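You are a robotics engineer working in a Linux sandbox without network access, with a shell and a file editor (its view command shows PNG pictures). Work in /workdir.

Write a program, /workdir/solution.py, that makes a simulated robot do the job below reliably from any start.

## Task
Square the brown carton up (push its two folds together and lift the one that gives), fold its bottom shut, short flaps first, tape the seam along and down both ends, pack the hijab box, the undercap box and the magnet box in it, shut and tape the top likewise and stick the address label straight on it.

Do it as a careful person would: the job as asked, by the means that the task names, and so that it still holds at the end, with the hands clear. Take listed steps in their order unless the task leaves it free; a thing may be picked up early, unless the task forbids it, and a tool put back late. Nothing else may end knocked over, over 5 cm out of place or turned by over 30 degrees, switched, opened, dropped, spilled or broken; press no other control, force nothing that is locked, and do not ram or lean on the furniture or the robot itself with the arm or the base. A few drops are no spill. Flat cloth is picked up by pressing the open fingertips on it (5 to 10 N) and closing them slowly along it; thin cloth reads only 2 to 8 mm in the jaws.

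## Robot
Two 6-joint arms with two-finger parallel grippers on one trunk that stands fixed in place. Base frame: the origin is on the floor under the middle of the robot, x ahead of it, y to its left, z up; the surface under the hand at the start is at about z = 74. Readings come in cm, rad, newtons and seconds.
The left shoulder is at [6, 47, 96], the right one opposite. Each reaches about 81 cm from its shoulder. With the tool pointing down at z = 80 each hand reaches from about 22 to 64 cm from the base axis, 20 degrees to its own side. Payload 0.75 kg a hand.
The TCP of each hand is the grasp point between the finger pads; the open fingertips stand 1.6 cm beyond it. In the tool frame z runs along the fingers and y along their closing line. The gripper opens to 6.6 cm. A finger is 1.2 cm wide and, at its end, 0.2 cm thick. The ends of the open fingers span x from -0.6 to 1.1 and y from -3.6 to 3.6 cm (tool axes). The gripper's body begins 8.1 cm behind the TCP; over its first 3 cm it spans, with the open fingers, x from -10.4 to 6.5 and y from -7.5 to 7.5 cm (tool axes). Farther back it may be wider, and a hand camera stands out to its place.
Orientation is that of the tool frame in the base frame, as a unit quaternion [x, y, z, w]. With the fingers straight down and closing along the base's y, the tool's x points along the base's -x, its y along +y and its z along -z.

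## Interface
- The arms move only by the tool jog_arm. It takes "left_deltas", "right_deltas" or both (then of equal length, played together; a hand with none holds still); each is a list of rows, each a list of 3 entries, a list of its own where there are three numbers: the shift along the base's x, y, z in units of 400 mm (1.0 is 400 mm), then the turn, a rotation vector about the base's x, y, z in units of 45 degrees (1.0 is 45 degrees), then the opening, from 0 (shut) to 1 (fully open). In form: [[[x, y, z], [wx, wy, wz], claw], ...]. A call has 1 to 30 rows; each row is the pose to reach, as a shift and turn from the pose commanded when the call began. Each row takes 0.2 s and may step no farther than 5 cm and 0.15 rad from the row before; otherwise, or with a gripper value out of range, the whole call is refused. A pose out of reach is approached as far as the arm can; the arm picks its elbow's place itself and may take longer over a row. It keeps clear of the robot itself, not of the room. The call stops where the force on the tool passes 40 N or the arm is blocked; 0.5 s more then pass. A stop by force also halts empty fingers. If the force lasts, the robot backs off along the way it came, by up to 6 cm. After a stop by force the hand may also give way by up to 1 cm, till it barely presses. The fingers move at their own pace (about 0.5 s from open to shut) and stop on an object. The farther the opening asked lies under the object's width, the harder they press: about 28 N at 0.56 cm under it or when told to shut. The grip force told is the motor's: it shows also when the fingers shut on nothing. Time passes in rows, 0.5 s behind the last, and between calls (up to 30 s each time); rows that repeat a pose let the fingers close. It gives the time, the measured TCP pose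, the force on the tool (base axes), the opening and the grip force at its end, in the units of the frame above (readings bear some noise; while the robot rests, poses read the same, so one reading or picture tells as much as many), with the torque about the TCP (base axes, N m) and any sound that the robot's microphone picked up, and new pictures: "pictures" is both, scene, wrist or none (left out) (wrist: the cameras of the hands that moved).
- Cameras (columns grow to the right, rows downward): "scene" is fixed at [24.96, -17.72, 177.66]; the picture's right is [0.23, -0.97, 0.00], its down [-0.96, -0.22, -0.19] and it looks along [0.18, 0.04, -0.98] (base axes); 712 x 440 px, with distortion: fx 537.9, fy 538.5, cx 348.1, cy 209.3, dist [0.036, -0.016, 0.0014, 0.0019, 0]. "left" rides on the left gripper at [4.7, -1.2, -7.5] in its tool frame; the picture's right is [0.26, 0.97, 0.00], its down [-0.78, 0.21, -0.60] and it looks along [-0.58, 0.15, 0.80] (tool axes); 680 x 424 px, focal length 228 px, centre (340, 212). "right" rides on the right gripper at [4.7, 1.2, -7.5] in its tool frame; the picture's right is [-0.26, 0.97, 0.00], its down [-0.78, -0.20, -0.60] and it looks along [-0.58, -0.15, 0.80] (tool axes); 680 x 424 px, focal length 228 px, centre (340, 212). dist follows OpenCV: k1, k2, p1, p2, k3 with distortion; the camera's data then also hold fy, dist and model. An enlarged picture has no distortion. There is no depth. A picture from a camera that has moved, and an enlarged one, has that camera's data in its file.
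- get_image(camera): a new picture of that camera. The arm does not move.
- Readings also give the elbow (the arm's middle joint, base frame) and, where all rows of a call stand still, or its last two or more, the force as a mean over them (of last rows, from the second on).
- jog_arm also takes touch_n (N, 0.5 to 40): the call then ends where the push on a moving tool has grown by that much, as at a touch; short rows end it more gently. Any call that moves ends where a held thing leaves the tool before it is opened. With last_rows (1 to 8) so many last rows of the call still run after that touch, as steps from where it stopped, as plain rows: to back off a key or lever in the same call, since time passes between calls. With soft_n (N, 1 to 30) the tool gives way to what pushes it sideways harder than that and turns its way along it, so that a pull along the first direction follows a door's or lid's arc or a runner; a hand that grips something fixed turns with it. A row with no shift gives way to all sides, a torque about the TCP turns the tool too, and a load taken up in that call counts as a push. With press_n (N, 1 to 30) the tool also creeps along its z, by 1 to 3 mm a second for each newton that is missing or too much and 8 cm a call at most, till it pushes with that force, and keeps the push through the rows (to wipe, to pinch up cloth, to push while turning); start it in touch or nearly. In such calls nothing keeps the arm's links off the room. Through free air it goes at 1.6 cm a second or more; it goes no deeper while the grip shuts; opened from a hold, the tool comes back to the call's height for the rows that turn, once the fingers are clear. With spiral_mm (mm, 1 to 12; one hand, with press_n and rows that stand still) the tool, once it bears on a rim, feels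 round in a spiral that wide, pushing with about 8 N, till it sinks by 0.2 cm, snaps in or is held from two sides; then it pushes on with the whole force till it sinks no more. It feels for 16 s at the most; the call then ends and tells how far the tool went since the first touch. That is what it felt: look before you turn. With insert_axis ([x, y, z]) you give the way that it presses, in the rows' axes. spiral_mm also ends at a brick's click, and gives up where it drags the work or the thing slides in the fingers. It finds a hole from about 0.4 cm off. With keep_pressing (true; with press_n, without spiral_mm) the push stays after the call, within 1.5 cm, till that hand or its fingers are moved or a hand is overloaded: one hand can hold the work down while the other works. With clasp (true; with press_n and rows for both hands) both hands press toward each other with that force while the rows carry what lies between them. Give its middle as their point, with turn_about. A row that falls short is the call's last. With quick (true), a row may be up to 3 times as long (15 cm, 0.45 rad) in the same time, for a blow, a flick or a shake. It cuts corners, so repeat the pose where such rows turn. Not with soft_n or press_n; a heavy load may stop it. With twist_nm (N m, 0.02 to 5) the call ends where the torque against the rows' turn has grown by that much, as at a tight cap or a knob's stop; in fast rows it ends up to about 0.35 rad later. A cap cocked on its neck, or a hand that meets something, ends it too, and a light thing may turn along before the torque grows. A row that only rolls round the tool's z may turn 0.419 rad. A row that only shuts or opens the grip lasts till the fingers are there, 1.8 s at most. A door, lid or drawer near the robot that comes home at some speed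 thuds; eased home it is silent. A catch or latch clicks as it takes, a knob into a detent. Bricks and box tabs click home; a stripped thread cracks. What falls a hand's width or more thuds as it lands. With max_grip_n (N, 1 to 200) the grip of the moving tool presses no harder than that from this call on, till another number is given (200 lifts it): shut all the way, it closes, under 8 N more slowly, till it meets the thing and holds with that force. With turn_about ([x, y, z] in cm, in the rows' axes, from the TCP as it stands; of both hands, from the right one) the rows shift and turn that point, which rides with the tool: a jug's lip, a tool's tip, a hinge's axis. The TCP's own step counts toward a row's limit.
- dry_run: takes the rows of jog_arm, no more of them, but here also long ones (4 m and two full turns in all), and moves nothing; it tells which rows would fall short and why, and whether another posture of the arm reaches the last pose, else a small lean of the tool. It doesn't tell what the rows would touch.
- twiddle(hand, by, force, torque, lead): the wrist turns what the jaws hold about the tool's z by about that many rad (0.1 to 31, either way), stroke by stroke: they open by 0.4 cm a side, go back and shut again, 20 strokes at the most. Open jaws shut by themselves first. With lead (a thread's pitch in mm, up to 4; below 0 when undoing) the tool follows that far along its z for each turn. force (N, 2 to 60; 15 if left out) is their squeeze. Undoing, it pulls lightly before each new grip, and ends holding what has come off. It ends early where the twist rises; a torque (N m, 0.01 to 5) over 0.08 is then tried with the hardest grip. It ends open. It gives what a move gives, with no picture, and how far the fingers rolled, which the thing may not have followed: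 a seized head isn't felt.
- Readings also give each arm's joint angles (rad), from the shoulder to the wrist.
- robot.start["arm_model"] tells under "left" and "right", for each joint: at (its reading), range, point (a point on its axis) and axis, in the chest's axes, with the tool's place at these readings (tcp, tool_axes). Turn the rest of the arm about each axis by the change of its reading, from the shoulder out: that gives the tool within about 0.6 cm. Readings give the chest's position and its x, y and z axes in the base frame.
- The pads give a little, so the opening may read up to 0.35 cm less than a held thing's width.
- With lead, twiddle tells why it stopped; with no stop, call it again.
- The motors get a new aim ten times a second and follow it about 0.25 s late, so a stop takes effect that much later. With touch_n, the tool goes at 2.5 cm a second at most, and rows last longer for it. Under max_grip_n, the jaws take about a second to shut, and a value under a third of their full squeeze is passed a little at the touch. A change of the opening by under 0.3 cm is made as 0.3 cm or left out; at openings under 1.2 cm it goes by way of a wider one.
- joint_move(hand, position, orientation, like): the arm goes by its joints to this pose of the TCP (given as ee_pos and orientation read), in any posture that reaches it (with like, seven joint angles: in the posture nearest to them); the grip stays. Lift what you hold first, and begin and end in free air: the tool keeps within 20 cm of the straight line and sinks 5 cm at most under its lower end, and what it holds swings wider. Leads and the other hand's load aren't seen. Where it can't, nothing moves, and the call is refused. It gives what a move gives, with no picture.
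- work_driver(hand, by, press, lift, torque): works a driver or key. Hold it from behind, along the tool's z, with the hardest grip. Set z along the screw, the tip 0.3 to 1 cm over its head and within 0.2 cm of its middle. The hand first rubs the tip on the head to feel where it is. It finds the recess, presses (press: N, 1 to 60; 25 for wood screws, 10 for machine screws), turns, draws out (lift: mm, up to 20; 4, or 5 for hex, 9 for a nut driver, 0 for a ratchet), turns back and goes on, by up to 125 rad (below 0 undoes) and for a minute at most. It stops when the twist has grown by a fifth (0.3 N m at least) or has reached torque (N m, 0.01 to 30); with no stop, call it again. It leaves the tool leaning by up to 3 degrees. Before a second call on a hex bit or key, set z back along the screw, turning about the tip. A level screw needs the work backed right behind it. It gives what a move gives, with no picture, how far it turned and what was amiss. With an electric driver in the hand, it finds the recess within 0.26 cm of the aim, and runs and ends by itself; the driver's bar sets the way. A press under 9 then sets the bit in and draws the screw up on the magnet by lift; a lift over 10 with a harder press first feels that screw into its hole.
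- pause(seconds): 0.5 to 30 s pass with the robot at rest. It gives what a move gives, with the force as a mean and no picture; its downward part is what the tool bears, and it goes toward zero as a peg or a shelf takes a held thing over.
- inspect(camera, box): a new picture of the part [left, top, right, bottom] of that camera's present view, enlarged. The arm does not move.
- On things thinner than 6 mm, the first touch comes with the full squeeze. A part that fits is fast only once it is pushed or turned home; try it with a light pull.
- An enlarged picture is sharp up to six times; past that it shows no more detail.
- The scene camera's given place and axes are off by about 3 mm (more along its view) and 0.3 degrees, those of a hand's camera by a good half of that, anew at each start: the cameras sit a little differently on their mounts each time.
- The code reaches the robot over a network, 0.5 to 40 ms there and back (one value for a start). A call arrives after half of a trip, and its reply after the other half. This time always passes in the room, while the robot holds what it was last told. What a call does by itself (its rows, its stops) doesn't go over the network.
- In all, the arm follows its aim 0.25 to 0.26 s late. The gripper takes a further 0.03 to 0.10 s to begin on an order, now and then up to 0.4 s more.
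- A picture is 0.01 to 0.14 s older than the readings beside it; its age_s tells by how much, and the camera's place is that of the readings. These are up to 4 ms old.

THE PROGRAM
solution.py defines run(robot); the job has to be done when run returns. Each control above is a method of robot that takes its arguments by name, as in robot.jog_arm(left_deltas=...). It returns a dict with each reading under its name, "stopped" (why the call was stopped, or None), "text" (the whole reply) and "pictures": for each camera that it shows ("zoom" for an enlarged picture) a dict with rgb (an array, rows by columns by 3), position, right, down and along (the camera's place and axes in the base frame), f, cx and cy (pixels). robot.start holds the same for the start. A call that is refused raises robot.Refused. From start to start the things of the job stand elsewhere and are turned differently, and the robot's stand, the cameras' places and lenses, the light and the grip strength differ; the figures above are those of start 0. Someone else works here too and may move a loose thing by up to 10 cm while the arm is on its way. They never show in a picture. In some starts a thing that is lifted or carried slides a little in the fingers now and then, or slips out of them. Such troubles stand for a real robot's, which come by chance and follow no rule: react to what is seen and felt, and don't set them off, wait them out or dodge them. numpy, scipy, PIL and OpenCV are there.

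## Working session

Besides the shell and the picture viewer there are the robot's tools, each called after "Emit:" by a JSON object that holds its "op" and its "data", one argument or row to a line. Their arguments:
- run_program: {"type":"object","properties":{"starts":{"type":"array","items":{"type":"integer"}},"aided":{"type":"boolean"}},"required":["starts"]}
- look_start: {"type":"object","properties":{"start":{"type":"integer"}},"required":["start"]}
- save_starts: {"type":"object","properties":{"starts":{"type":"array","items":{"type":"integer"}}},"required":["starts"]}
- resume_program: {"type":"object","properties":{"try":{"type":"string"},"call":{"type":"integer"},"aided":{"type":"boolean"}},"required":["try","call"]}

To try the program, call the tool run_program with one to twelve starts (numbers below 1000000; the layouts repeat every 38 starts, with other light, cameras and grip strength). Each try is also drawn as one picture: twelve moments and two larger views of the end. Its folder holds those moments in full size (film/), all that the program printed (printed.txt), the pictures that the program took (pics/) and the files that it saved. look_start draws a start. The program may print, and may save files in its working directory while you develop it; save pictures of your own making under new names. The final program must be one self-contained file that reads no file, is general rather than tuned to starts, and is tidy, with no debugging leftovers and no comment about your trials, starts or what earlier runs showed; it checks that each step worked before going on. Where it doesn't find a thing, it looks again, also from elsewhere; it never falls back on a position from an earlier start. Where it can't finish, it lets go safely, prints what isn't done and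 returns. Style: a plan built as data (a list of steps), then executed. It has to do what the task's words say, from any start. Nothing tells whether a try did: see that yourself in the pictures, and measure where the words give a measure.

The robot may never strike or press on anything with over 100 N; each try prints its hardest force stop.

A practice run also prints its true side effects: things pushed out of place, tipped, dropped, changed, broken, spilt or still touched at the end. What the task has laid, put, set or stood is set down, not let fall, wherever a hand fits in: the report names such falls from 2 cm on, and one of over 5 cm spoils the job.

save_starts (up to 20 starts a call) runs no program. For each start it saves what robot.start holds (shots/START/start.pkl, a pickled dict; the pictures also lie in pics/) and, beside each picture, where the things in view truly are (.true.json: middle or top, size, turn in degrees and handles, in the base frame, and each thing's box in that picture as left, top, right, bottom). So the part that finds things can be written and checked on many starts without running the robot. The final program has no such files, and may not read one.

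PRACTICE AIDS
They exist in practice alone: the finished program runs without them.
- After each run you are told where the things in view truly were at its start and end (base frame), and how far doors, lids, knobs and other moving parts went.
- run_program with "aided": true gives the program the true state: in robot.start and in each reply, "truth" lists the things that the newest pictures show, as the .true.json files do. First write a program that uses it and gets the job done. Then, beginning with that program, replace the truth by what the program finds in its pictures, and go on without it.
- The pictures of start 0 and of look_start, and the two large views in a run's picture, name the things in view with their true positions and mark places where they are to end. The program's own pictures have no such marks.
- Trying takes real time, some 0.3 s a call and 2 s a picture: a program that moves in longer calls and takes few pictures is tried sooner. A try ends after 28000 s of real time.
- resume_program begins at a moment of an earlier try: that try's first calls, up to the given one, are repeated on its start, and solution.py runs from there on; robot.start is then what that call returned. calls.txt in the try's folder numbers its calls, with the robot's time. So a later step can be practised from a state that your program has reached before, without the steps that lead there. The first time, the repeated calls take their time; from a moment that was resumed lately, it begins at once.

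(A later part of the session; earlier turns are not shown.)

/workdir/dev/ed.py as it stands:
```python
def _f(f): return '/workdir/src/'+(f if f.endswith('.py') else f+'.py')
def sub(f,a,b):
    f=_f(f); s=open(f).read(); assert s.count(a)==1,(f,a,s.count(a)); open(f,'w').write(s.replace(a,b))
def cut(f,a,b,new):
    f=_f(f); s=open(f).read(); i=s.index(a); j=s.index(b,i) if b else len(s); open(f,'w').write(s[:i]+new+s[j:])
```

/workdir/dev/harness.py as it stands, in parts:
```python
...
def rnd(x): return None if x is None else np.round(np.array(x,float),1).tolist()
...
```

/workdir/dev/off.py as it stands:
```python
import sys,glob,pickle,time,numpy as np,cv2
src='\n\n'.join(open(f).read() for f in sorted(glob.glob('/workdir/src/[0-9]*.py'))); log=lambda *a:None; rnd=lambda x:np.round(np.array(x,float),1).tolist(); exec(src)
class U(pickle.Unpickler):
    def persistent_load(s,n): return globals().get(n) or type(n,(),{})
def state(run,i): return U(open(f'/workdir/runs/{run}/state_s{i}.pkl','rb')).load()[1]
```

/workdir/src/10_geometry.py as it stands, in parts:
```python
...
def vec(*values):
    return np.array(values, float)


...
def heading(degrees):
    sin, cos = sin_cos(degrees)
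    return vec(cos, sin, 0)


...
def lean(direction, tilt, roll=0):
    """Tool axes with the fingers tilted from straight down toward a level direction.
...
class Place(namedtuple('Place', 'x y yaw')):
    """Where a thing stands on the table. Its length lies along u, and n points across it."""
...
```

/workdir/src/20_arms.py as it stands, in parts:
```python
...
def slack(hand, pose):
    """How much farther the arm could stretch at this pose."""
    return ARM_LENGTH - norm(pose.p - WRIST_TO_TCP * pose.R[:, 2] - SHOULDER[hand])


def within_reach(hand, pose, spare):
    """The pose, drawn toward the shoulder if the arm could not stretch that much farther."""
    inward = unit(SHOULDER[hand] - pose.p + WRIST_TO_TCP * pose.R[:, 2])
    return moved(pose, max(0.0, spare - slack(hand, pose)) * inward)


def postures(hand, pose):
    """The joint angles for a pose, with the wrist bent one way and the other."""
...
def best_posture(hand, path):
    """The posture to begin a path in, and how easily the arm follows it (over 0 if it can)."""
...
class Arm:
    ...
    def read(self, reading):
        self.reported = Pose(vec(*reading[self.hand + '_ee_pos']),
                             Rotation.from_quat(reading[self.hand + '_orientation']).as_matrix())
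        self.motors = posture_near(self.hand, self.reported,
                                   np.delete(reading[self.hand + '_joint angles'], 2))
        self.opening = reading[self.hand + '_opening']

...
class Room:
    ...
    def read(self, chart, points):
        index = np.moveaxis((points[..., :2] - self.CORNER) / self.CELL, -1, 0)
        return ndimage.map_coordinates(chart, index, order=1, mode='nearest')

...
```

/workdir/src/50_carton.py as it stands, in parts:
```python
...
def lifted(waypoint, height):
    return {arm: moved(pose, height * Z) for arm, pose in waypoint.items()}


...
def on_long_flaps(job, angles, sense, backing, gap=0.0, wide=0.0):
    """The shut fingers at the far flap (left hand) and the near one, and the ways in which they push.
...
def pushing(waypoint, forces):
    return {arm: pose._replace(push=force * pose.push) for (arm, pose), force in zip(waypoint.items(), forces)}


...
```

```bash
cd /workdir; cat src/50_carton.py
```

```text
# --------------------------------------------------------------------------------------------
# Making up the carton
# --------------------------------------------------------------------------------------------

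SQUARE_ANGLES = range(60, 121, 3)
MOVABLE = ['carton'] + [box.name for box in BOXES]
FOLD_GRIP = 0.6
FOLDED_ANGLE, OVERBENT_ANGLE = 44, 155
OUTER_FINGER, INNER_FINGER = (vec(0, side * FOLD_GRIP * OPENING / 2, TIP) for side in (-1, 1))


def each_side(job, pose):
    """A waypoint for both hands: pose is given 1 for the left hand and -1 for the right."""
    return {job.left: pose(1), job.right: pose(-1)}


def lifted(waypoint, height):
    return {arm: moved(pose, height * Z) for arm, pose in waypoint.items()}


def note_carton(job, place, height):
    job.carton = place
    half = SIDE - FLAP * sin_cos(min(job.flaps.near, job.flaps.far, 0))[0] if job.rim else TUBE
    job.room.blocks['carton'] = Block(place, 2 * END, 2 * half, height)


def find_lying_carton(job):
    place, angle = job.find('squared carton', lambda view: fit_lying_carton(
        view, job.carton, 8, SQUARE_ANGLES), job.carton.at(up=8), 19)
    note_carton(job, place.shifted(WIDTH / 2 * sin_cos(angle)[1]), WIDTH + 0.5)
    job.carton_view = job.found_in
    return angle


def find_carton(job, expected=None):
    """Finds the standing carton and how its flaps stand."""
    def fit(view):
        fits = (fit_standing_carton(view, job.rim, job.carton, expected or job.flaps, reach) for reach in (11, 22))
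        return next(filter(None, fits), None)

    place, job.flaps = job.find('carton', fit, job.carton.at(up=job.rim - 3), 18)
    note_carton(job, place, job.rim + FLAP * max(sin_cos(angle)[1] for angle in job.flaps[:4]))
    job.carton_view = job.found_in


def confirm_carton(job):
    """Makes sure that nobody has moved the squared carton while the hands were on their way."""
    faces = standing_carton(job.rim, job.flaps) if job.rim else lying_carton(90)
    edges = Edges(job.look()).without_robot()
    seen, score = edges.fit(faces, job.carton, 10, 20)
    here = edges.fit(faces, job.carton, 0.8, 2)[1]
    log('   confirm', rnd(job.carton.local(seen.at())), round(seen.yaw - job.carton.yaw), round(score, 2), round(here, 2))
    if (not seen.near(job.carton, 1.5, 4) and score > 1.12 * here
            and edges.novelty(Edges(job.carton_view), faces, seen) > 0.06):
        raise Trouble('the carton is no longer where it was')


def squaring_poses(job, place):
    """The left fingers as a stop at one fold, and the outer right finger behind the other."""
    lifter = lean(-place.u, 20, 90)
    behind = place.at(LENGTH / 2 + WIDTH + 1.8, -1)
    return {job.left: tip_at(place.at(-LENGTH / 2 - 1.7, -1), lean(place.u, 36, -90), 0),
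            job.right: Pose(behind - lifter @ OUTER_FINGER, lifter, FOLD_GRIP)}


# Where both hands hold the carton's ends: how high and how far across, how far they are rolled
# about its length, and how far each is tilted about the line through its fingertips.
# The fingertips bear the carton's weight only at tilts up to about 15 degrees.
Hold = namedtuple('Hold', 'up across roll tilts')
LYING_HOLD, STOOD_UP_HOLD = Hold(10.2, -2, 0, (10, 10)), Hold(TUBE + 2, 2.5, 90, (8, -8))
FLIP_HOLD, FLIPPED_HOLD = Hold(11, 0, 188, (-11, -11)), Hold(6.85, 0, 8, (11, 11))
SHIFTING_HOLDS = Hold(14.5, 0, 90, (13, -13)), Hold(16, 0, 0, (13, 13))


def clasp(job, place, hold, gap=0.0, squeeze=0.0):
    """Both hands with their fingertips on the carton's ends."""
    def pose(side):
        way = side * place.u
        R = turn(-place.u, hold.roll) @ lean(way, 90 - hold.tilts[side < 0])
        return tip_at(place.at(0, hold.across, hold.up) - (END + 0.05 + gap) * way, R, 0.6, squeeze * way)

    return each_side(job, pose)


def cradle(job, place, gap=0.0, squeeze=0.0, rim=UPRIGHT, diagonal=1):
    """Both hands with their open fingers astride two opposite corners of the standing carton."""
    def pose(side):
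        middle, way = place.at(up=rim - 3.45), side * unit(place.u - diagonal * place.n)
        corner = middle - side * (END * place.u - diagonal * SIDE * place.n)
        return tip_at(corner + (1.9 - gap) * way, lean(way, 50), 0.7, squeeze * unit(middle - corner))

    return each_side(job, pose)


def flat_points(place):
    along = (-LENGTH / 2, LENGTH / 2 + WIDTH)
    return place.world(grid(along, (-TUBE, TUBE), 1, 1.5).reshape(-1, 3))


def hands_points(waypoints):
    return np.vstack([outer_points(pose) for waypoint in waypoints for pose in waypoint.values()])


def squaring_points(job, place):
    """The low points that the carton and the hands take up while it is squared and picked up."""
    hands = [squaring_poses(job, place)] + [clasp(job, place, LYING_HOLD, gap) for gap in (0, 2)]
    leaning = np.vstack([grid((-LENGTH / 2 - up,) * 2, (-TUBE, TUBE), up, 1.5)[0] for up in range(9)])
    return np.vstack([flat_points(place), hands_points(hands), place.world(leaning)])


def squaring_place(job):
    def merit(place):
        room = job.room.clearance(squaring_points(job, place), MOVABLE)
        return min(1.0, room), place.x, min(2.0, room), -abs(place.y - min(job.carton.y, -13))

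    return max((Place(max(x, job.room.edge + 9), y, -90) for x in (40, 38, 36) for y in range(-17, -5)),
               key=merit)


def floor_points(place):
    return place.world(grid((-END - 1.5, END + 1.5), (-SIDE - 1.5, SIDE + 1.5), 1, 1.5).reshape(-1, 3))


def bottom_up_place(upright):
    """The place for work on the bottom that goes with a place for work on the upright carton."""
    return Place(upright.x, min(upright.y, -6), np.interp(upright.x, (37, 42), (-52, -58)))


def working_place(job):
    return job.standing if job.rim == UPRIGHT else bottom_up_place(job.standing)


def standing_points(job, place):
    """The low points that the standing carton takes up, and the hands that shift it."""
    return np.vstack([floor_points(place), floor_points(bottom_up_place(place)),
                      floor_points(taping_place(job)),
                      hands_points([cradle(job, place, 2)])])


def flipping_points(job, place):
    """The low points that the carton and the hands take up while it is turned over."""
    hands = [clasp(job, place, hold, gap) for hold in (FLIP_HOLD, FLIPPED_HOLD) for gap in (0, 2)]
    return np.vstack([floor_points(place), hands_points(hands)])


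def roomiest(job, places, points, enough):
    """Those of the places whose points keep that clear of the fixed things, or come nearest to it."""
    room = [min(enough, job.room.clearance(points(job, place), MOVABLE)) for place in places]
    return [place for place, clearance in zip(places, room) if clearance > max(room) - 0.3]


def standing_places(job):
    """Places where both arms can work on the upright carton, the best first."""
    return roomiest(job, [Place(max(x, job.room.edge + 7), y, yaw)
                          for x, y, yaw in ((37, -4, -49), (37, -6, -50), (36, -8, -51))], standing_points, 0)


def flipping_places(job, room):
    """Places where both arms can turn the carton over and then shift it, the best first."""
    places = [Place(max(x, job.room.edge + 8), y, -73)
              for x, y in ((41, -10), (39, -13), (37, -16), (42, -7), (42, -4))]
    return roomiest(job, [place for place in places if slack('left', cradle(job, place)[job.left]) > 4],
                    flipping_points, room)


# Where the left and the right fingertips may bear on the flat carton to slide it, the best first.
SLIDING_POINTS = [((-6, -3.5), (17, 3)), ((-3, -7), (15, 6)), ((2, -9), (13, 9))]


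def sliding_poses(job, points, place, up=1.1, push=0):
    """The hands with their fingertips on those points of the flat carton that are not None."""
    leans = lean(heading(-80), 36, -90), lean(heading(75), 15)
    return {arm: tip_at(place.at(*point, up), R, 0, -push * Z)
            for arm, point, R in zip(job.body.arms, points, leans) if point}


def next_slide(job, start, goal):
    """Where the hands bear for a slide, and its end. The right hand alone brings it within reach."""
    def usable(points, place):
        left, right = sliding_poses(job, points, place).values()
        return (slack('left', left) > 5.5 and job.room.clearance(outer_points(left), MOVABLE) > 1
                and min(left.p[0], right.p[0]) > max(job.room.edge + 4, 30))

    towards = unit(goal.at() - start.at() + 4 * Y)
    for distance, share, points in itertools.product(range(20), (1, 0.7, 0.4), SLIDING_POINTS):
        place = Place(*(start.at() + distance * towards)[:2], start.yaw)
        end = goal if share == 1 else place.toward(goal, share)
        if usable(points, place) and usable(points, end):
            if distance:
                return (None, (WIDTH / 2, 0)), Place(*(place.at() + 2 * towards)[:2], start.yaw)
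            return points, end
    return SLIDING_POINTS[0], goal


def aimed_off(aim, goal, reached):
    """Where to aim next for a goal, after aiming like this has brought a thing that far."""
    return Place(*(aim + np.clip(np.subtract(goal, reached), (-1, -1, -5), (1, 1, 5))))


def slide_flat_carton(job):
    """Slides the flat carton under the fingertips to where both hands can work on it."""
    body, goal, aim = job.body, job.squaring, job.squaring
    find_flat_carton(job)
    for _ in range(8):
        start = job.carton
        if start.near(goal, 1.5, 5):
            return
        points, end = next_slide(job, start, aim)
        hands = partial(sliding_poses, job, points)
        body.travel([hands(start, 5), hands(end)])
        body.settle(*hands(start))
        seen = fit_flat_carton(job.look(), start, 2, 5)
        stayed = seen and seen.near(start, 1.7, 4)
        if stayed:
            body.move([hands(start), hands(start, push=6)], speed=1)
            body.move([hands(start.toward(end, share), push=6) for share in np.linspace(0.2, 1, 5)],
                      speed=1, spin=0.05)
            body.move([hands(end), hands(end, 8)], speed=2)
        find_flat_carton(job)
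        if stayed and end is aim:
            aim = aimed_off(aim, goal, job.carton)
    if not job.carton.near(goal, 2.5, 7):
        raise Trouble('the flat carton does not slide into place')


def on_arc(hinge, u, angle, radius=WIDTH):
    sin, cos = sin_cos(angle)
    return hinge + radius * (cos * u + sin * Z)


def raise_fold(job, finger_height):
    """Pushes the two folds together and lifts the right one until the carton is square.

    Gives the hinge that the fold turns about, or None if the carton stayed flat.
    """
    body, left, right = job.body, job.left, job.right
    down = squaring_poses(job, job.carton)
    body.travel([lifted(down, 7), down])
    body.move([lifted(down, 1.5)])
    body.settle(left, right)
    seen = fit_flat_carton(job.look(), job.carton, 2, 5)
    if not seen or not seen.near(job.carton, 1.8, 4):
        body.move([lifted(down, 8)])
        return None
    if not seen.near(job.carton, 0.7, 2.5):
        job.carton = job.carton.toward(seen, 0.6)
        down = squaring_poses(job, job.carton)
        body.move([lifted(down, 1.5)], speed=1)
        body.settle(left, right)
    u, right.point = job.carton.u, OUTER_FINGER
    body.move([lifted(down, 0.9)], speed=0.6)
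    body.touch_down(body.arms, 1.75, 0.25)
    body.move([{left: Pose(left.pose.p - 0.3 * Z), right: Pose(right.pose.p + finger_height * Z)}],
              speed=0.7)
    for _ in range(4):
        body.shift(right, -0.81 * u)
        body.level(right)
    body.shift(right, -1.8 * u, speed=0.7)
    hinge = right.place() - WIDTH * u - 0.52 * Z

    def arc(angle, inward, ahead=0.5):
        return right.at(on_arc(hinge, u, angle, WIDTH - inward) - ahead * u, down[right].R)

    body.go(right, arc(14, 1.8, 0), arc(14, 0, 4), speed=0.6)
    body.go(right, arc(25, 2.8), arc(40, 2.2), arc(55, 1.6), speed=1.2)
    seen = fit_lying_carton(job.zoom(job.carton.at(4, 0, 6), 22), job.carton, 2, range(2, 80, 4))
    if seen and seen[1] > 30:
        body.go(right, arc(65, 1.4), arc(75, 1.3), arc(86, 1.3), speed=1.2)
        return hinge
    body.go(right, arc(40, 1), arc(20, 0), arc(10, -1), arc(10, -3), speed=1.2)
    body.move([lifted(down, 8)], speed=2)
    right.empty()
    return None


def bend_past_square(job, hinge):
    """Rolls the right hand out of the fold onto the top wall, and leans the carton over with it."""
    body, left, right, place = job.body, job.left, job.right, job.carton
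    fold, stop, u = right.place(), left.goal.p, place.u
    angle = math.degrees(math.acos((fold - hinge) @ u / WIDTH))
    body.go(right, right.at(fold, turn(place.n, 6) @ lean(place.n, 0), push=-4 * u - 6 * Z), spin=0.06)
    right.point = INNER_FINGER
    hinge = fold - FOLD_GRIP * OPENING * u + 0.3 * Z - on_arc(ZERO, u, angle)

    def on_top(angle, down, ahead=0.0):
        return right.at(on_arc(hinge, u, angle), turn(place.n, -10) @ lean(place.n, 18),
                        push=-ahead * u - down * Z)

    body.go(right, on_top(angle, 12, 4), spin=0.06)
    body.go(left, Pose(stop - 2 * u + Z), Pose(stop - 14 * u + 14 * Z))
    body.go(right, on_top(92, 12, 4), on_top(102, 11, 2.5), on_top(112, 9.5, 1), on_top(123, 8),
            on_top(135, 7), speed=1.2)
    body.wait(30)
    body.go(right, on_top(122, 5), on_top(110, 3), on_top(98, 2), on_top(92, 0), speed=1.2)
    body.shift(right, 6 * Z, speed=2)
    right.empty()


def square_up(job):
    for finger_height in (0.88, 0.8, 0.96, 0.88, 0.72, 1.04):
        slide_flat_carton(job)
        hinge = raise_fold(job, finger_height)
        if hinge is not None:
            break
    else:
        raise Trouble('the flat carton does not open')
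    bend_past_square(job, hinge)
    note_carton(job, job.carton, WIDTH + 0.5)
    if abs(find_lying_carton(job) - 90) > 13:
        raise Trouble('the carton does not stay square')


def move_carton(job, stages, force):
    """Squeezes the carton between both hands and takes it through the stages.

    Each stage gives the hands' poses for a gap to the carton or a squeeze on it.
    """
    body, first, last = job.body, stages[0], stages[-1]
    spread = job.rim and min(job.flaps.near, job.flaps.far) < -15
    approach = [lifted(first(9), 12), first(9), first(2)] if spread else [lifted(first(4), 16), first(2)]
    retreat = [last(9), lifted(last(9), 12)] if spread else [lifted(last(3.5), 2), lifted(last(4.5), 16)]
    way = first(0, 1)[job.left].push
    body.travel(approach + [stage() for stage in stages])
    confirm_carton(job)
    body.move(approach[1:])
    body.settle(job.left, job.right)
    body.move([first()], speed=1)
    squeeze = force
    for _ in range(4):
        body.move([first(0, squeeze)], speed=1)
        # The softer an arm is, the better it tells the force.
        missing = force - np.average([-job.left.force() @ way, job.right.force() @ way],
                                     weights=[arm.give(way) ** 2 for arm in body.arms])
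        log('   squeeze', round(squeeze, 1), 'missing', round(missing, 1), 'F', rnd(job.left.force()), rnd(job.right.force()), 'lag', rnd([job.left.lag() @ way, -job.right.lag() @ way]), 'give', round(job.left.give(way), 2), round(job.right.give(way), 2))
        squeeze = float(np.clip(squeeze + 1.1 * missing, force - 4, force + 6))
        if abs(missing) < 1:
            break
    if abs(missing) > 3:
        body.move(approach[::-1], speed=2)
        raise Trouble('the hands do not get hold of the carton')
    body.move([stage(0, squeeze) for stage in stages[:-1]], speed=2)
    if not body.move([last(0, squeeze), last(), last(2)], speed=1, may_stop=True):
        body.move([last(2)], speed=1, may_stop=True)
    body.move(retreat, speed=3, may_stop=True)


def carry_carton(job, stages, force):
    """Carries the carton by its ends through places, each with its hold."""
    move_carton(job, [partial(clasp, job, *stage) for stage in stages], force)


def raised(hold, height):
    return hold._replace(up=hold.up + height)


def place_to_clasp(job, hold, planned):
    """The carton's place, or one a little nearer to the planned one if the hands need that room."""
    across = np.clip(job.carton.local(planned.at())[1], -1, 1)
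    yaw = job.carton.yaw + np.clip(planned.yaw - job.carton.yaw, -5, 5)
    nearer = job.carton.shifted(0, across)._replace(yaw=yaw)
    return max((job.carton.toward(nearer, share) for share in (0, 0.5, 1)), key=lambda place: min(
        1.0, job.room.clearance(hands_points([clasp(job, place, hold, gap) for gap in (0, 2, 4)]), ['carton'])))


def rolling_hold(job, place):
    """A hold high enough for the carton's outer edge to swing clear of all things as it is stood up."""
    radius = math.hypot(TUBE - LYING_HOLD.across, LYING_HOLD.up)
    arc = vec(*((along, radius * cos - 1, -radius * sin) for along in np.linspace(-END, END, 9)
                for sin, cos in map(sin_cos, range(30, 101, 7))))
    return max((raised(STOOD_UP_HOLD, height) for height in (5.5, 7.5, 9.5, 12)), key=lambda hold: min(
        1.5, job.room.clearance(place.world(arc + hold.up * Z), ['carton'])))


def stand_bottom_up(job):
    """Lifts the squared carton by its ends and stands it on its open top flaps."""
    job.rim = None
    find_lying_carton(job)
    start, goal = place_to_clasp(job, LYING_HOLD, job.squaring), working_place(job)
    over = goal._replace(yaw=start.yaw)
    high = rolling_hold(job, over)
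    stages = [(start, LYING_HOLD), (start, LYING_HOLD._replace(up=high.up))]
    stages += [(over, Hold(high.up, 2.5 * roll / 45 - 2.5, roll, (10 - roll / 9,) * 2))
               for roll in range(0, 91, 10)]
    stages += [(over.toward(goal, share), high._replace(tilts=(8 * share, -8 * share)))
               for share in np.linspace(0.1, 1, 10)]
    carry_carton(job, stages + [(goal, raised(STOOD_UP_HOLD, up)) for up in (2, -0.2)], 5)
    job.rim, job.flaps = BOTTOM_UP, OPEN
    note_carton(job, goal, 2 * TUBE)
    find_carton(job)


def shifting_options(job, end):
    """The stages of each way to bring the carton to a place: lifted by its ends, or slid by its corners.

    Pressed at its corners, a carton with no flap folded would collapse.
    """
    way = [job.carton.toward(end, share) for share in np.linspace(0, 1, 7)]
    slid = [[partial(cradle, job, place, rim=job.rim, diagonal=diagonal) for place in way] for diagonal in (1, -1)]
    if job.rim == UPRIGHT:
        return slid + [[partial(clasp, job, place, FLIPPED_HOLD) for place in way]]
    carried = [[partial(clasp, job, *stage) for stage in
                ((way[0], hold), *((place, raised(hold, 1.5)) for place in way), (end, hold))]
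               for hold in SHIFTING_HOLDS]
    return carried[:1] + (slid if job.flaps.left > 45 else []) + carried[1:]


def next_shift(job, goal):
    """The stages and the end of the longest shift toward a goal that the arms can make."""
    def ease(stages):
        waypoints = [stages[0](4)] + [stage() for stage in stages]
        room = job.room.clearance(hands_points(waypoints), ['carton']) + 1.5
        return min(room / 10, *(best_posture(arm.hand, [waypoint[arm] for waypoint in waypoints])[1]
                                for arm in job.body.arms))

    options = [(stages, end) for end in (job.carton.toward(goal, share) for share in (1, 0.6, 0.3))
               for stages in shifting_options(job, end)]
    return max(options, key=lambda option: min(-0.02, ease(option[0])))


def shift_carton(job, goal, distance=2.0, angle=3.5):
    """Brings the standing carton to a place, unless it is near enough."""
    aim = goal
    find_carton(job)
    for _ in range(4):
        if job.carton.near(goal, distance, angle):
            return
        stages, end = next_shift(job, aim)
        move_carton(job, stages, 4 if stages[0].func is cradle else 5)
        note_carton(job, end, job.room.blocks['carton'].height)
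        find_carton(job)
        if end.near(aim, 0.1, 0.1):
            aim = aimed_off(aim, goal, job.carton)
    if not job.carton.near(goal, distance + 1, angle + 3):
        raise Trouble('the carton does not come to its place')


def turn_over(job):
    """Lifts the carton by its ends and turns it from its top flaps onto its taped bottom."""
    job.rim, job.flaps, goal = BOTTOM_UP, SHUT, job.flipping
    shift_carton(job, goal)
    start = place_to_clasp(job, FLIP_HOLD, goal)
    stages = [(start.toward(goal, share), Hold(18.5, 0, 188 - 180 * share, (-11 * sin_cos(180 * share)[1],) * 2))
              for share in np.linspace(0, 1, 19)]
    carry_carton(job, [(start, FLIP_HOLD)] + stages + [(goal, raised(FLIPPED_HOLD, up)) for up in (2, -0.4)], 7)
    job.rim, job.flaps = UPRIGHT, OPEN
    note_carton(job, goal, UPRIGHT + FLAP)
    find_carton(job)


def fold_short_flaps(job):
    """Folds both short flaps in and pinches each against its wall, so that they stay down."""
    shift_carton(job, working_place(job), 3, 6)
    body, place, hinge = job.body, job.carton, job.rim - 0.35

    def at(inward, up, push_in=0, push_down=0, grip=1.0):
        def pose(side):
            way = side * place.u
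            return tip_at(place.at(0, 3, hinge + up) + (inward - END + 0.2) * way, lean(place.n, 20),
                          grip, push_in * way - push_down * Z)
        return each_side(job, pose)

    body.travel([at(-7, 10), at(1.4, -2.8)])
    confirm_carton(job)
    body.move([at(-7, 6)])
    body.settle(job.left, job.right)
    body.move([at(-4.5, 5.7), at(-3.4, 5.5, 2), at(-1, 4.5, 2, 2), at(1, 2.7, 1, 3),
               at(1.6, 0.5, 0, 3), at(1.4, -2.8, 0, 3)], speed=1.5)
    spans = {arm: min(OPENING, 0.55 + (TABLE + hinge + 0.4 - arm.place()[2])
                      * math.tan(math.radians(180 - OVERBENT_ANGLE))) for arm in body.arms}
    body.move([{arm: at(span / 2 - 0.2, -2.8, 0, 2, 1 + (span / OPENING - 1) * share)[arm]
                for arm, span in spans.items()} for share in (0.3, 0.6, 1)], hold=4, may_stop=True)
    body.wait(10)
    body.move([at(1.2, -2.8)], hold=2, may_stop=True)
    body.move([at(1.2, 2), at(-5, 11)], speed=2)
    find_carton(job, job.flaps._replace(right=85, left=85, shear=0))
    if min(job.flaps.left, job.flaps.right) < 60:
        raise Trouble('the short flaps do not stay down')


def on_long_flaps(job, angles, sense, backing, gap=0.0, wide=0.0):
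    """The shut fingers at the far flap (left hand) and the near one, and the ways in which they push.

    sense is 1 to fold the flaps in and -1 to spread them. wide takes the hands farther apart.
    A hand that is backing stays by the crease, where its push does not turn the flap.
    """
    place = job.carton

    def pose(side):
        angle = angles[int(side < 0)]
        radius = np.interp(angle, (-20, 0, 35, 55, 90), (5.6, 5.9, 5.9, 5.1, 5.6)) if sense > 0 else 5.6
        if backing[int(side < 0)]:
            angle, radius = (angle, 2.0) if angle < 20 else (0, -1.5)
        inward, (sin, cos) = -side * place.n, sin_cos(angle)
        along, way = sin * inward + cos * Z, sense * (cos * inward - sin * Z)
        swing, tilt, offset = (-30, 55 - 9 * max(sin, 0), 0.7 + 0.4 * sense) if side > 0 else (115, 35, 0)
        hinge = place.at(offset, 0, job.rim) - (SIDE - wide * min(sin, 0)) * inward
        tip = hinge + radius * along - (gap + 0.15 + 0.45 * cos) * way
        return tip_at(tip, lean(heading(place.yaw + swing), tilt, -90 * side), 0, way)

    return each_side(job, pose)


def pushing(waypoint, forces):
    return {arm: pose._replace(push=force * pose.push) for (arm, pose), force in zip(waypoint.items(), forces)}


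def turn_long_flaps(job, first, last, sense):
    """Turns the flaps, pushing as hard as it takes to keep up with them. Tells whether they gave way."""
    body, spans = job.body, np.abs(last - first)
    forces = np.full(2, 4.0)
    for turned in (12, *np.linspace(21, spans.max(), int(spans.max() / 14))):
        angles = first + sense * np.minimum(turned, spans)
        waypoint = on_long_flaps(job, angles, sense, spans == 0)
        # The flatter a flap lies, the less backing its push needs.
        most = np.where(spans, 11, np.interp(angles[spans.argmax()], (35, 50, 85), (11, 6.5, 0)))
        for _ in range(5):
            forces = np.clip(forces, 0, most)
            if not body.move([pushing(waypoint, forces)], speed=1.5, may_stop=True):
                return False
            lags = vec(*((pose.p - arm.pose.p) @ pose.push for arm, pose in waypoint.items()))
            forces += np.clip(0.8 * lags / [arm.give(pose.push) for arm, pose in waypoint.items()], -2.5, 2.5)
            if all((lags < 0.5) | (forces > most + 0.5)):
                break
        if lags.sum() > 3:
            return False
    return True


def bend_long_flaps(job, first, last, rest):
    """Takes the far flap and the near one from their first angles to their last ones.

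    The hand at a flap that stays keeps the carton from sliding. The others leave at the angle rest.
    Tells whether the flaps gave way.
    """
    body, backing, sense = job.body, first == last, np.sign(sum(last - first))
    rest = np.where(backing, first, rest)

    def beside(angles, gap=0.0, wide=0.0):
        return pushing(on_long_flaps(job, angles, sense, backing, gap, wide), (0, 0))

    entry = [lifted(beside(first, 3.5, 3), 6), beside(first, 3.5, 3), beside(first, 3.5)]
    body.travel(entry + [beside(first), beside(last)])
    confirm_carton(job)
    body.move(entry[1:])
    body.settle(job.left, job.right)
    body.move([beside(first, 0.3)], speed=1.5)
    if not turn_long_flaps(job, first, last, sense):
        body.move([{arm: Pose(arm.pose.p + Z, push=ZERO) for arm in body.arms}, entry[0]], speed=1.5)
        return False
    body.wait(10)
    leaving = [beside(angles, gap) for angles, gap in zip(np.linspace(last, rest, 7), np.linspace(0, 1, 7))]
    for arms in ([job.left], [job.right]) if sense > 0 else [body.arms]:
        body.move([{arm: waypoint[arm] for arm in arms} for waypoint in leaving + [lifted(beside(rest, 1.5), 6)]],
                  speed=1.5)
    return True


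def fold_long_flaps(job):
    """Folds the long flaps in: together if they are spread, else one after the other.

    A fresh crease gives all at once, which would leave a push on the other flap with no backing.
    """
    shift_carton(job, working_place(job), 3, 5)
    spread = max(job.flaps.far, job.flaps.near) < -20
    for folding in [(True, True)] if spread else [(True, False), (False, True)]:
        first = vec(job.flaps.far, job.flaps.near)
        if first[list(folding)].min() >= FOLDED_ANGLE:
            continue
        gave = bend_long_flaps(job, first, np.where(folding, 90, first), 20)
        far, near = np.where(folding, AJAR.far, first)
        find_carton(job, job.flaps._replace(far=far, near=near) if gave else None)
        if not gave and max(job.flaps.near, job.flaps.far) < 15:
            fold_short_flaps(job)
        if not gave or vec(job.flaps.far, job.flaps.near)[list(folding)].min() < FOLDED_ANGLE:
            raise Trouble('the long flaps do not fold down')


def spread_long_flaps(job):
    """Bends the long flaps outward, so that the hand that packs fits between them."""
    shift_carton(job, job.standing)
    bend_long_flaps(job, np.minimum((job.flaps.far, job.flaps.near), 0), vec(-66, -74), -10)
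    find_carton(job, Flaps(-SPREAD, 0, -SPREAD, 0))
    if max(job.flaps.near, job.flaps.far) > -20:
        raise Trouble('the long flaps do not stay spread')
```

```bash
cd /workdir; grep -n ">> 4" -A22 runs/190_start102/log.txt | cut -c1-210; cat > dev/t109.py <<'E'
exec(open('/workdir/dev/off.py').read())
job=state('190_start102',5)
print(job.standing,job.flaps,job.rim)
def ease(place,first,last):
    job.carton=place
    backing, sense = first == last, np.sign(sum(last - first))
    def beside(angles, gap=0.0, wide=0.0):
        return pushing(on_long_flaps(job, angles, sense, backing, gap, wide), (0, 0))
    W=[lifted(beside(first, 3.5, 3), 6), beside(first, 3.5, 3), beside(first, 3.5),beside(first), beside(last)]
    return ' '.join(f"{a.hand} {best_posture(a.hand,[w[a] for w in W])[1]:.2f} {rnd([slack(a.hand,w[a]) for w in W])}" for a in job.body.arms), [postures('left',w[job.left])[0].round(2).tolist() for w in (W[0],W[-1])]
for place in (Place(42.4,-5.4,-61),Place(42,-6,-58),Place(42,-6,-53),Place(42,-6,-63),Place(44,-4,-62),Place(44,-8,-62),Place(37,-6,-52),Place(39,-8,-56)):
    print(place)
    print('  ',ease(place,vec(0,0),vec(90,0))); print('  ',ease(place,vec(50,0),vec(50,90)))
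E
python dev/t109.py
```

```text
28:>> 4 fold the short bottom flaps call 193 t=357 17:02:18
29-   fit_standing_carton ([42.5, -5.4, -58.5], (0, 0, 0, 0, 8)) TRUE [42.1, -4.6, -59.0] {'fbf': 1, 'rbf': 0, 'rw': 84, 'lbf': 0, 'lw': 84, 'ftf': 1, 'rtf': 0} (86.6, 90) 100.4s
30-   confirm [0.0, 0.2, 0.0] 1 0.53 0.53
31-   !! call 200 stopped in row 3 (right hand): the held thing left the tool; the commanded pose is now the measured one 
32-   fit_standing_carton ([42.3, -5.4, -60.7], (0, 90, 0, 85, 0)) TRUE [42.4, -5.3, -61.0] {'fbf': -1, 'rbf': 96, 'rw': 91, 'lw': 91, 'rtf': 0, 'ftf': 1, 'lbf': 94} (86.6, 90) 16.4s
33-== saved s5 call 210 t=430
34->> 5 fold the long bottom flaps call 210 t=430 17:05:10
35-   fit_standing_carton ([42.4, -5.4, -61.0], (0, 90, 0, 85, 0)) TRUE [42.4, -5.3, -61.0] {'fbf': -1, 'rbf': 96, 'rw': 91, 'lw': 91, 'rtf': 0, 'ftf': 1, 'lbf': 94} (86.6, 90) 16.8s
36-XX call 211 Trouble('the left arm cannot reach that') travel:524 < bend_long_flaps:1911 < fold_long_flaps:1938
37-   fit_standing_carton ([42.3, -5.4, -60.7], (0, 90, 0, 85, 0)) TRUE [42.4, -5.3, -61.0] {'fbf': -1, 'rbf': 96, 'rw': 91, 'lw': 91, 'rtf': 0, 'ftf': 1, 'lbf': 94} (86.6, 90) 16.7s
38-XX call 212 Trouble('the left arm cannot reach that') travel:524 < bend_long_flaps:1911 < fold_long_flaps:1938
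39-   fit_standing_carton ([42.4, -5.4, -61.0], (0, 90, 0, 85, 0)) TRUE [42.4, -5.3, -61.0] {'fbf': -1, 'rbf': 96, 'rw': 91, 'lw': 91, 'rtf': 0, 'ftf': 1, 'lbf': 94} (86.6, 90) 19.6s
40-XX call 213 Trouble('the left arm cannot reach that') travel:524 < bend_long_flaps:1911 < fold_long_flaps:1938
41-   fit_standing_carton ([42.4, -5.4, -60.8], (0, 90, 0, 85, 0)) TRUE [42.4, -5.3, -61.0] {'fbf': -1, 'rbf': 96, 'rw': 91, 'lw': 91, 'rtf': 0, 'ftf': 1, 'lbf': 94} (86.6, 90) 12.6s
42-XX call 214 Trouble('the left arm cannot reach that') travel:524 < bend_long_flaps:1911 < fold_long_flaps:1938
43-END ['fold the long bottom flaps'] 448.9 17:06:26
Place(x=42.0, y=-4, yaw=-49) Flaps(near=0, right=90, far=0, left=85, shear=0) 17.65
Place(x=42.4, y=-5.4, yaw=-61)
   ('left -0.25 [1.0, 2.7, 2.7, 4.2, 5.9] right 0.27 [22.2, 25.1, 25.1, 22.2, 22.2]', [[0.56, 0.86, 0.55, 0.84, 1.24, 0.47], [0.76, 0.74, 1.08, 0.77, 0.88, 0.37]])
   ('left -0.05 [3.0, 4.0, 4.0, 5.6, 5.6] right 0.32 [19.9, 23.3, 23.3, 20.5, 17.5]', [[0.56, 0.84, 0.83, 0.92, 1.07, 0.25], [0.62, 0.83, 1.06, 1.04, 0.9, 0.07]])
Place(x=42, y=-6, yaw=-58)
   ('left -0.13 [2.2, 4.0, 4.0, 5.3, 6.4] right 0.27 [22.9, 26.0, 26.0, 23.0, 23.0]', [[0.58, 0.76, 0.74, 0.83, 1.13, 0.45], [0.78, 0.71, 1.12, 0.75, 0.81, 0.42]])
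   ('left 0.08 [4.3, 5.3, 5.3, 6.7, 6.7] right 0.32 [20.6, 24.1, 24.1, 21.2, 18.1]', [[0.58, 0.77, 0.95, 0.94, 0.98, 0.24], [0.64, 0.78, 1.15, 1.06, 0.82, 0.07]])
Place(x=42, y=-6, yaw=-53)
   ('left 0.07 [4.2, 6.0, 6.0, 7.0, 7.4] right 0.30 [23.0, 26.0, 26.0, 22.9, 22.9]', [[0.59, 0.64, 0.95, 0.83, 1.0, 0.44], [0.8, 0.67, 1.2, 0.72, 0.72, 0.5]])
   ('left 0.29 [6.4, 7.4, 7.4, 8.5, 8.5] right 0.35 [20.7, 24.1, 24.1, 21.2, 17.9]', [[0.59, 0.68, 1.12, 0.96, 0.86, 0.23], [0.65, 0.72, 1.27, 1.11, 0.72, 0.05]])
Place(x=42, y=-6, yaw=-63)
   ('left -0.34 [0.1, 1.9, 1.9, 3.5, 5.3] right 0.27 [22.6, 25.6, 25.6, 22.8, 22.8]', [[0.57, 0.97, 0.34, 0.82, 1.33, 0.53], [0.76, 0.76, 1.04, 0.76, 0.91, 0.36]])
   ('left -0.13 [2.2, 3.2, 3.2, 4.8, 4.8] right 0.30 [20.3, 23.7, 23.7, 21.0, 18.1]', [[0.57, 0.89, 0.73, 0.91, 1.12, 0.27], [0.63, 0.86, 1.0, 1.02, 0.94, 0.08]])
Place(x=44, y=-4, yaw=-62)
   ('left -0.36 [-0.1, 1.6, 1.6, 3.4, 5.4] right 0.28 [20.3, 23.2, 23.2, 20.3, 20.3]', [[0.53, 1.04, 0.2, 0.82, 1.39, 0.56], [0.71, 0.76, 1.05, 0.77, 0.93, 0.33]])
   ('left -0.16 [1.9, 2.9, 2.9, 4.7, 4.7] right 0.35 [18.1, 21.4, 21.4, 18.6, 15.5]', [[0.53, 0.91, 0.71, 0.91, 1.15, 0.26], [0.58, 0.86, 0.99, 1.02, 0.97, 0.07]])
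Place(x=44, y=-8, yaw=-62)
   ('left -0.56 [-2.1, -0.4, -0.4, 1.1, 2.7] right 0.26 [23.0, 26.0, 26.0, 23.0, 23.0]', [[0.58, 1.05, 0.2, 0.8, 1.35, 0.59], [0.77, 0.89, 0.8, 0.7, 0.98, 0.47]])
   ('left -0.36 [-0.1, 0.8, 0.8, 2.4, 2.4] right 0.31 [20.6, 24.1, 24.1, 21.3, 18.2]', [[0.58, 1.17, 0.2, 0.82, 1.27, 0.51], [0.64, 0.98, 0.76, 0.95, 0.98, 0.22]])
Place(x=37, y=-6, yaw=-52)
   ('left 0.41 [8.4, 10.4, 10.4, 11.1, 10.9] right 0.26 [25.5, 28.8, 28.8, 25.8, 25.8]', [[0.65, 0.46, 1.26, 0.88, 0.85, 0.38], [0.87, 0.55, 1.41, 0.75, 0.59, 0.5]])
   ('left 0.42 [10.7, 11.9, 11.9, 12.7, 12.7] right 0.28 [23.0, 26.8, 26.8, 24.0, 21.0]', [[0.65, 0.52, 1.41, 1.05, 0.73, 0.14], [0.72, 0.59, 1.51, 1.24, 0.6, -0.07]])
Place(x=39, y=-8, yaw=-56)
   ('left 0.07 [4.2, 6.1, 6.1, 7.1, 7.4] right 0.26 [25.8, 29.1, 29.1, 26.1, 26.1]', [[0.64, 0.64, 0.95, 0.83, 0.99, 0.45], [0.85, 0.68, 1.2, 0.72, 0.72, 0.5]])
   ('left 0.29 [6.4, 7.5, 7.5, 8.5, 8.5] right 0.28 [23.2, 27.0, 27.0, 24.2, 21.3]', [[0.64, 0.68, 1.12, 0.96, 0.86, 0.23], [0.71, 0.72, 1.27, 1.11, 0.71, 0.06]])
```

```bash
cd /workdir; cd dev; python - <<'E'
from ed import *
sub('50_carton','''        swing, tilt, offset = (-30, 55 - 9 * max(sin, 0), 0.7 + 0.4 * sense) if side > 0 else (115, 35, 0)
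''','''        yaw, tilt, offset = ((max(place.yaw - 30, -83), 55 - 9 * max(sin, 0), 0.7 + 0.4 * sense) if side > 0
                             else (place.yaw + 115, 35, 0))
''')
sub('50_carton','lean(heading(place.yaw + swing), tilt, -90 * side), 0, way)','lean(heading(yaw), tilt, -90 * side), 0, way)')
sub('50_carton','''    entry = [lifted(beside(first, 3.5, 3), 6), beside(first, 3.5, 3), beside(first, 3.5)]
''','''    entry = [{arm: within_reach(arm.hand, pose, 3.5) for arm, pose in waypoint.items()}
             for waypoint in (lifted(beside(first, 3.5, 3), 6), beside(first, 3.5, 3), beside(first, 3.5))]
''')
E
cd ..; python dev/t109.py | cut -c1-60; for s in 62 92 101; do grep -n ">> 5" -A22 runs/190_start$s/log.txt | grep -v "^.*== saved" | sed -n '1,/>> 6/p' | cut -c1-230; done
```

```text
Place(x=42.0, y=-4, yaw=-49) Flaps(near=0, right=90, far=0, 
Place(x=42.4, y=-5.4, yaw=-61)
   ('left -0.07 [2.8, 4.6, 4.6, 6.1, 7.3] right 0.27 [22.2, 
   ('left 0.15 [5.0, 6.0, 6.0, 7.5, 7.5] right 0.32 [19.9, 2
Place(x=42, y=-6, yaw=-58)
   ('left -0.02 [3.3, 5.1, 5.1, 6.4, 7.3] right 0.27 [22.9, 
   ('left 0.20 [5.5, 6.5, 6.5, 7.8, 7.8] right 0.32 [20.6, 2
Place(x=42, y=-6, yaw=-53)
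   ('left 0.07 [4.2, 6.0, 6.0, 7.0, 7.4] right 0.30 [23.0, 2
   ('left 0.29 [6.4, 7.4, 7.4, 8.5, 8.5] right 0.35 [20.7, 2
Place(x=42, y=-6, yaw=-63)
   ('left -0.10 [2.5, 4.3, 4.3, 5.8, 7.1] right 0.27 [22.6, 
   ('left 0.11 [4.6, 5.6, 5.6, 7.2, 7.2] right 0.30 [20.3, 2
Place(x=44, y=-4, yaw=-62)
   ('left -0.14 [2.1, 3.9, 3.9, 5.5, 7.1] right 0.28 [20.3, 
   ('left 0.07 [4.2, 5.2, 5.2, 6.9, 6.9] right 0.35 [18.1, 2
Place(x=44, y=-8, yaw=-62)
   ('left -0.35 [0.0, 1.7, 1.7, 3.2, 4.4] right 0.26 [23.0, 
   ('left -0.14 [2.1, 3.0, 3.0, 4.5, 4.5] right 0.31 [20.6, 
Place(x=37, y=-6, yaw=-52)
   ('left 0.41 [8.4, 10.4, 10.4, 11.1, 10.9] right 0.26 [25.
   ('left 0.42 [10.7, 11.9, 11.9, 12.7, 12.7] right 0.28 [23
Place(x=39, y=-8, yaw=-56)
   ('left 0.14 [4.9, 6.7, 6.7, 7.7, 7.8] right 0.26 [25.8, 2
   ('left 0.36 [7.1, 8.1, 8.1, 9.1, 9.1] right 0.28 [23.2, 2
38:>> 5 fold the long bottom flaps call 215 t=448 17:05:29
39-   fit_standing_carton ([36.2, -7.4, -52.3], (0, 90, 0, 90, 0)) TRUE [36.1, -7.7, -52.0] {'fbf': -1, 'rbf': 94, 'rw': 90} (86.6, 90) 15.3s
40-   confirm [0.0, 0.1, 0.0] -1 0.56 0.56
41-   fit_standing_carton ([36.2, -7.7, -52.3], (6, 90, np.float64(50.0), 90, 0)) TRUE [36.2, -7.7, -52.0] {'fbf': 1, 'rbf': 94, 'rw': 87, 'bbf': 53} (86.6, 90) 16.6s
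42-   confirm [-0.0, 0.2, 0.0] -1 0.51 0.54
43-   fit_standing_carton ([38.6, -5.4, -58.7], (42, 90, 54, 90, 0)) TRUE [38.5, -5.4, -58.0] {'fbf': 42, 'rbf': 94, 'rw': 87} (86.6, 90) 10.6s
44-XX call 255 Trouble('the long flaps do not fold down') fold_long_flaps:1944
45-   fit_standing_carton ([38.6, -5.3, -58.3], (42, 90, 54, 90, 0)) TRUE [38.5, -5.4, -58.0] {'fbf': 42, 'rbf': 94, 'rw': 87} (86.6, 90) 13.9s
46-   confirm [-0.2, 0.0, 0.0] 0 0.56 0.56
47-   squeeze 5 missing -0.3 F [-1.2, 2.5, -1.9] [2.7, -4.6, -0.6] lag [-0.0, 0.2] give 0.06 0.43
48-   fit_standing_carton ([36.0, -7.9, -53.2], (42, 90, 54, 90, 0)) TRUE [35.9, -8.1, -53.0] {'fbf': 42, 'rbf': 94, 'rw': 87, 'bbf': 53} (86.6, 90) 6.6s
49-   confirm [0.3, 0.1, 0.0] 0 0.44 0.44
50-   fit_standing_carton ([35.5, -8.3, -53.5], (np.float64(50.0), 90, np.float64(54.0), 90, 0)) TRUE [35.3, -8.3, -53.0] {'fbf': 53, 'rbf': 94, 'rw': 87, 'bbf': 53} (86.6, 90) 6.6s
52->> 6 tape the bottom call 285 t=582 17:08:36
46:>> 5 fold the long bottom flaps call 270 t=534 17:08:24
47-   fit_standing_carton ([37.1, -5.4, -56.7], (0, 85, 0, 85, 0)) TRUE [36.5, -5.2, -55.0] {'fbf': -1, 'rbf': 95, 'rw': 88} (86.6, 90) 9.1s
48-   confirm [0.0, 0.2, 0.0] 1 0.62 0.62
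49-   fit_standing_carton ([36.8, -5.4, -55.4], (6, 90, np.float64(50.0), 90, 0)) TRUE [36.6, -5.0, -55.0] {'fbf': 2, 'rbf': 95, 'rw': 87} (86.6, 90) 7.1s
50-   confirm [0.2, 0.0, 0.0] -1 0.52 0.51
51-   fit_standing_carton ([36.6, -5.5, -56.0], (np.float64(50.0), 90, np.float64(50.0), 90, 0)) TRUE [36.4, -5.1, -56.0] {'fbf': 53, 'rbf': 95, 'rw': 88} (86.6, 90) 9.6s
53->> 6 tape the bottom call 306 t=610 17:09:48
38:>> 5 fold the long bottom flaps call 219 t=468 17:07:04
39-   fit_standing_carton ([37.0, -6.2, -54.7], (0, 85, 0, 85, 0)) TRUE [36.6, -6.4, -55.0] {'fbf': -1, 'rbf': 96, 'rw': 89} (86.6, 90) 11.3s
40-   confirm [-0.1, 0.1, 0.0] 0 0.41 0.42
41-   fit_standing_carton ([37.1, -6.4, -54.9], (np.float64(0.0), 85, np.float64(50.0), 85, 0)) TRUE [36.6, -6.4, -55.0] {'fbf': 1, 'rbf': 96, 'rw': 88} (86.6, 90) 6.8s
42-   confirm [-0.1, 0.4, 0.0] 0 0.32 0.32
43-   fit_standing_carton ([37.0, -6.3, -55.6], (54, 85, np.float64(50.0), 90, 0)) TRUE [36.5, -6.2, -55.0] {'rbf': 95, 'rw': 88, 'fbf': 53} (86.6, 90) 6.2s
45->> 6 tape the bottom call 256 t=544 17:08:36
```

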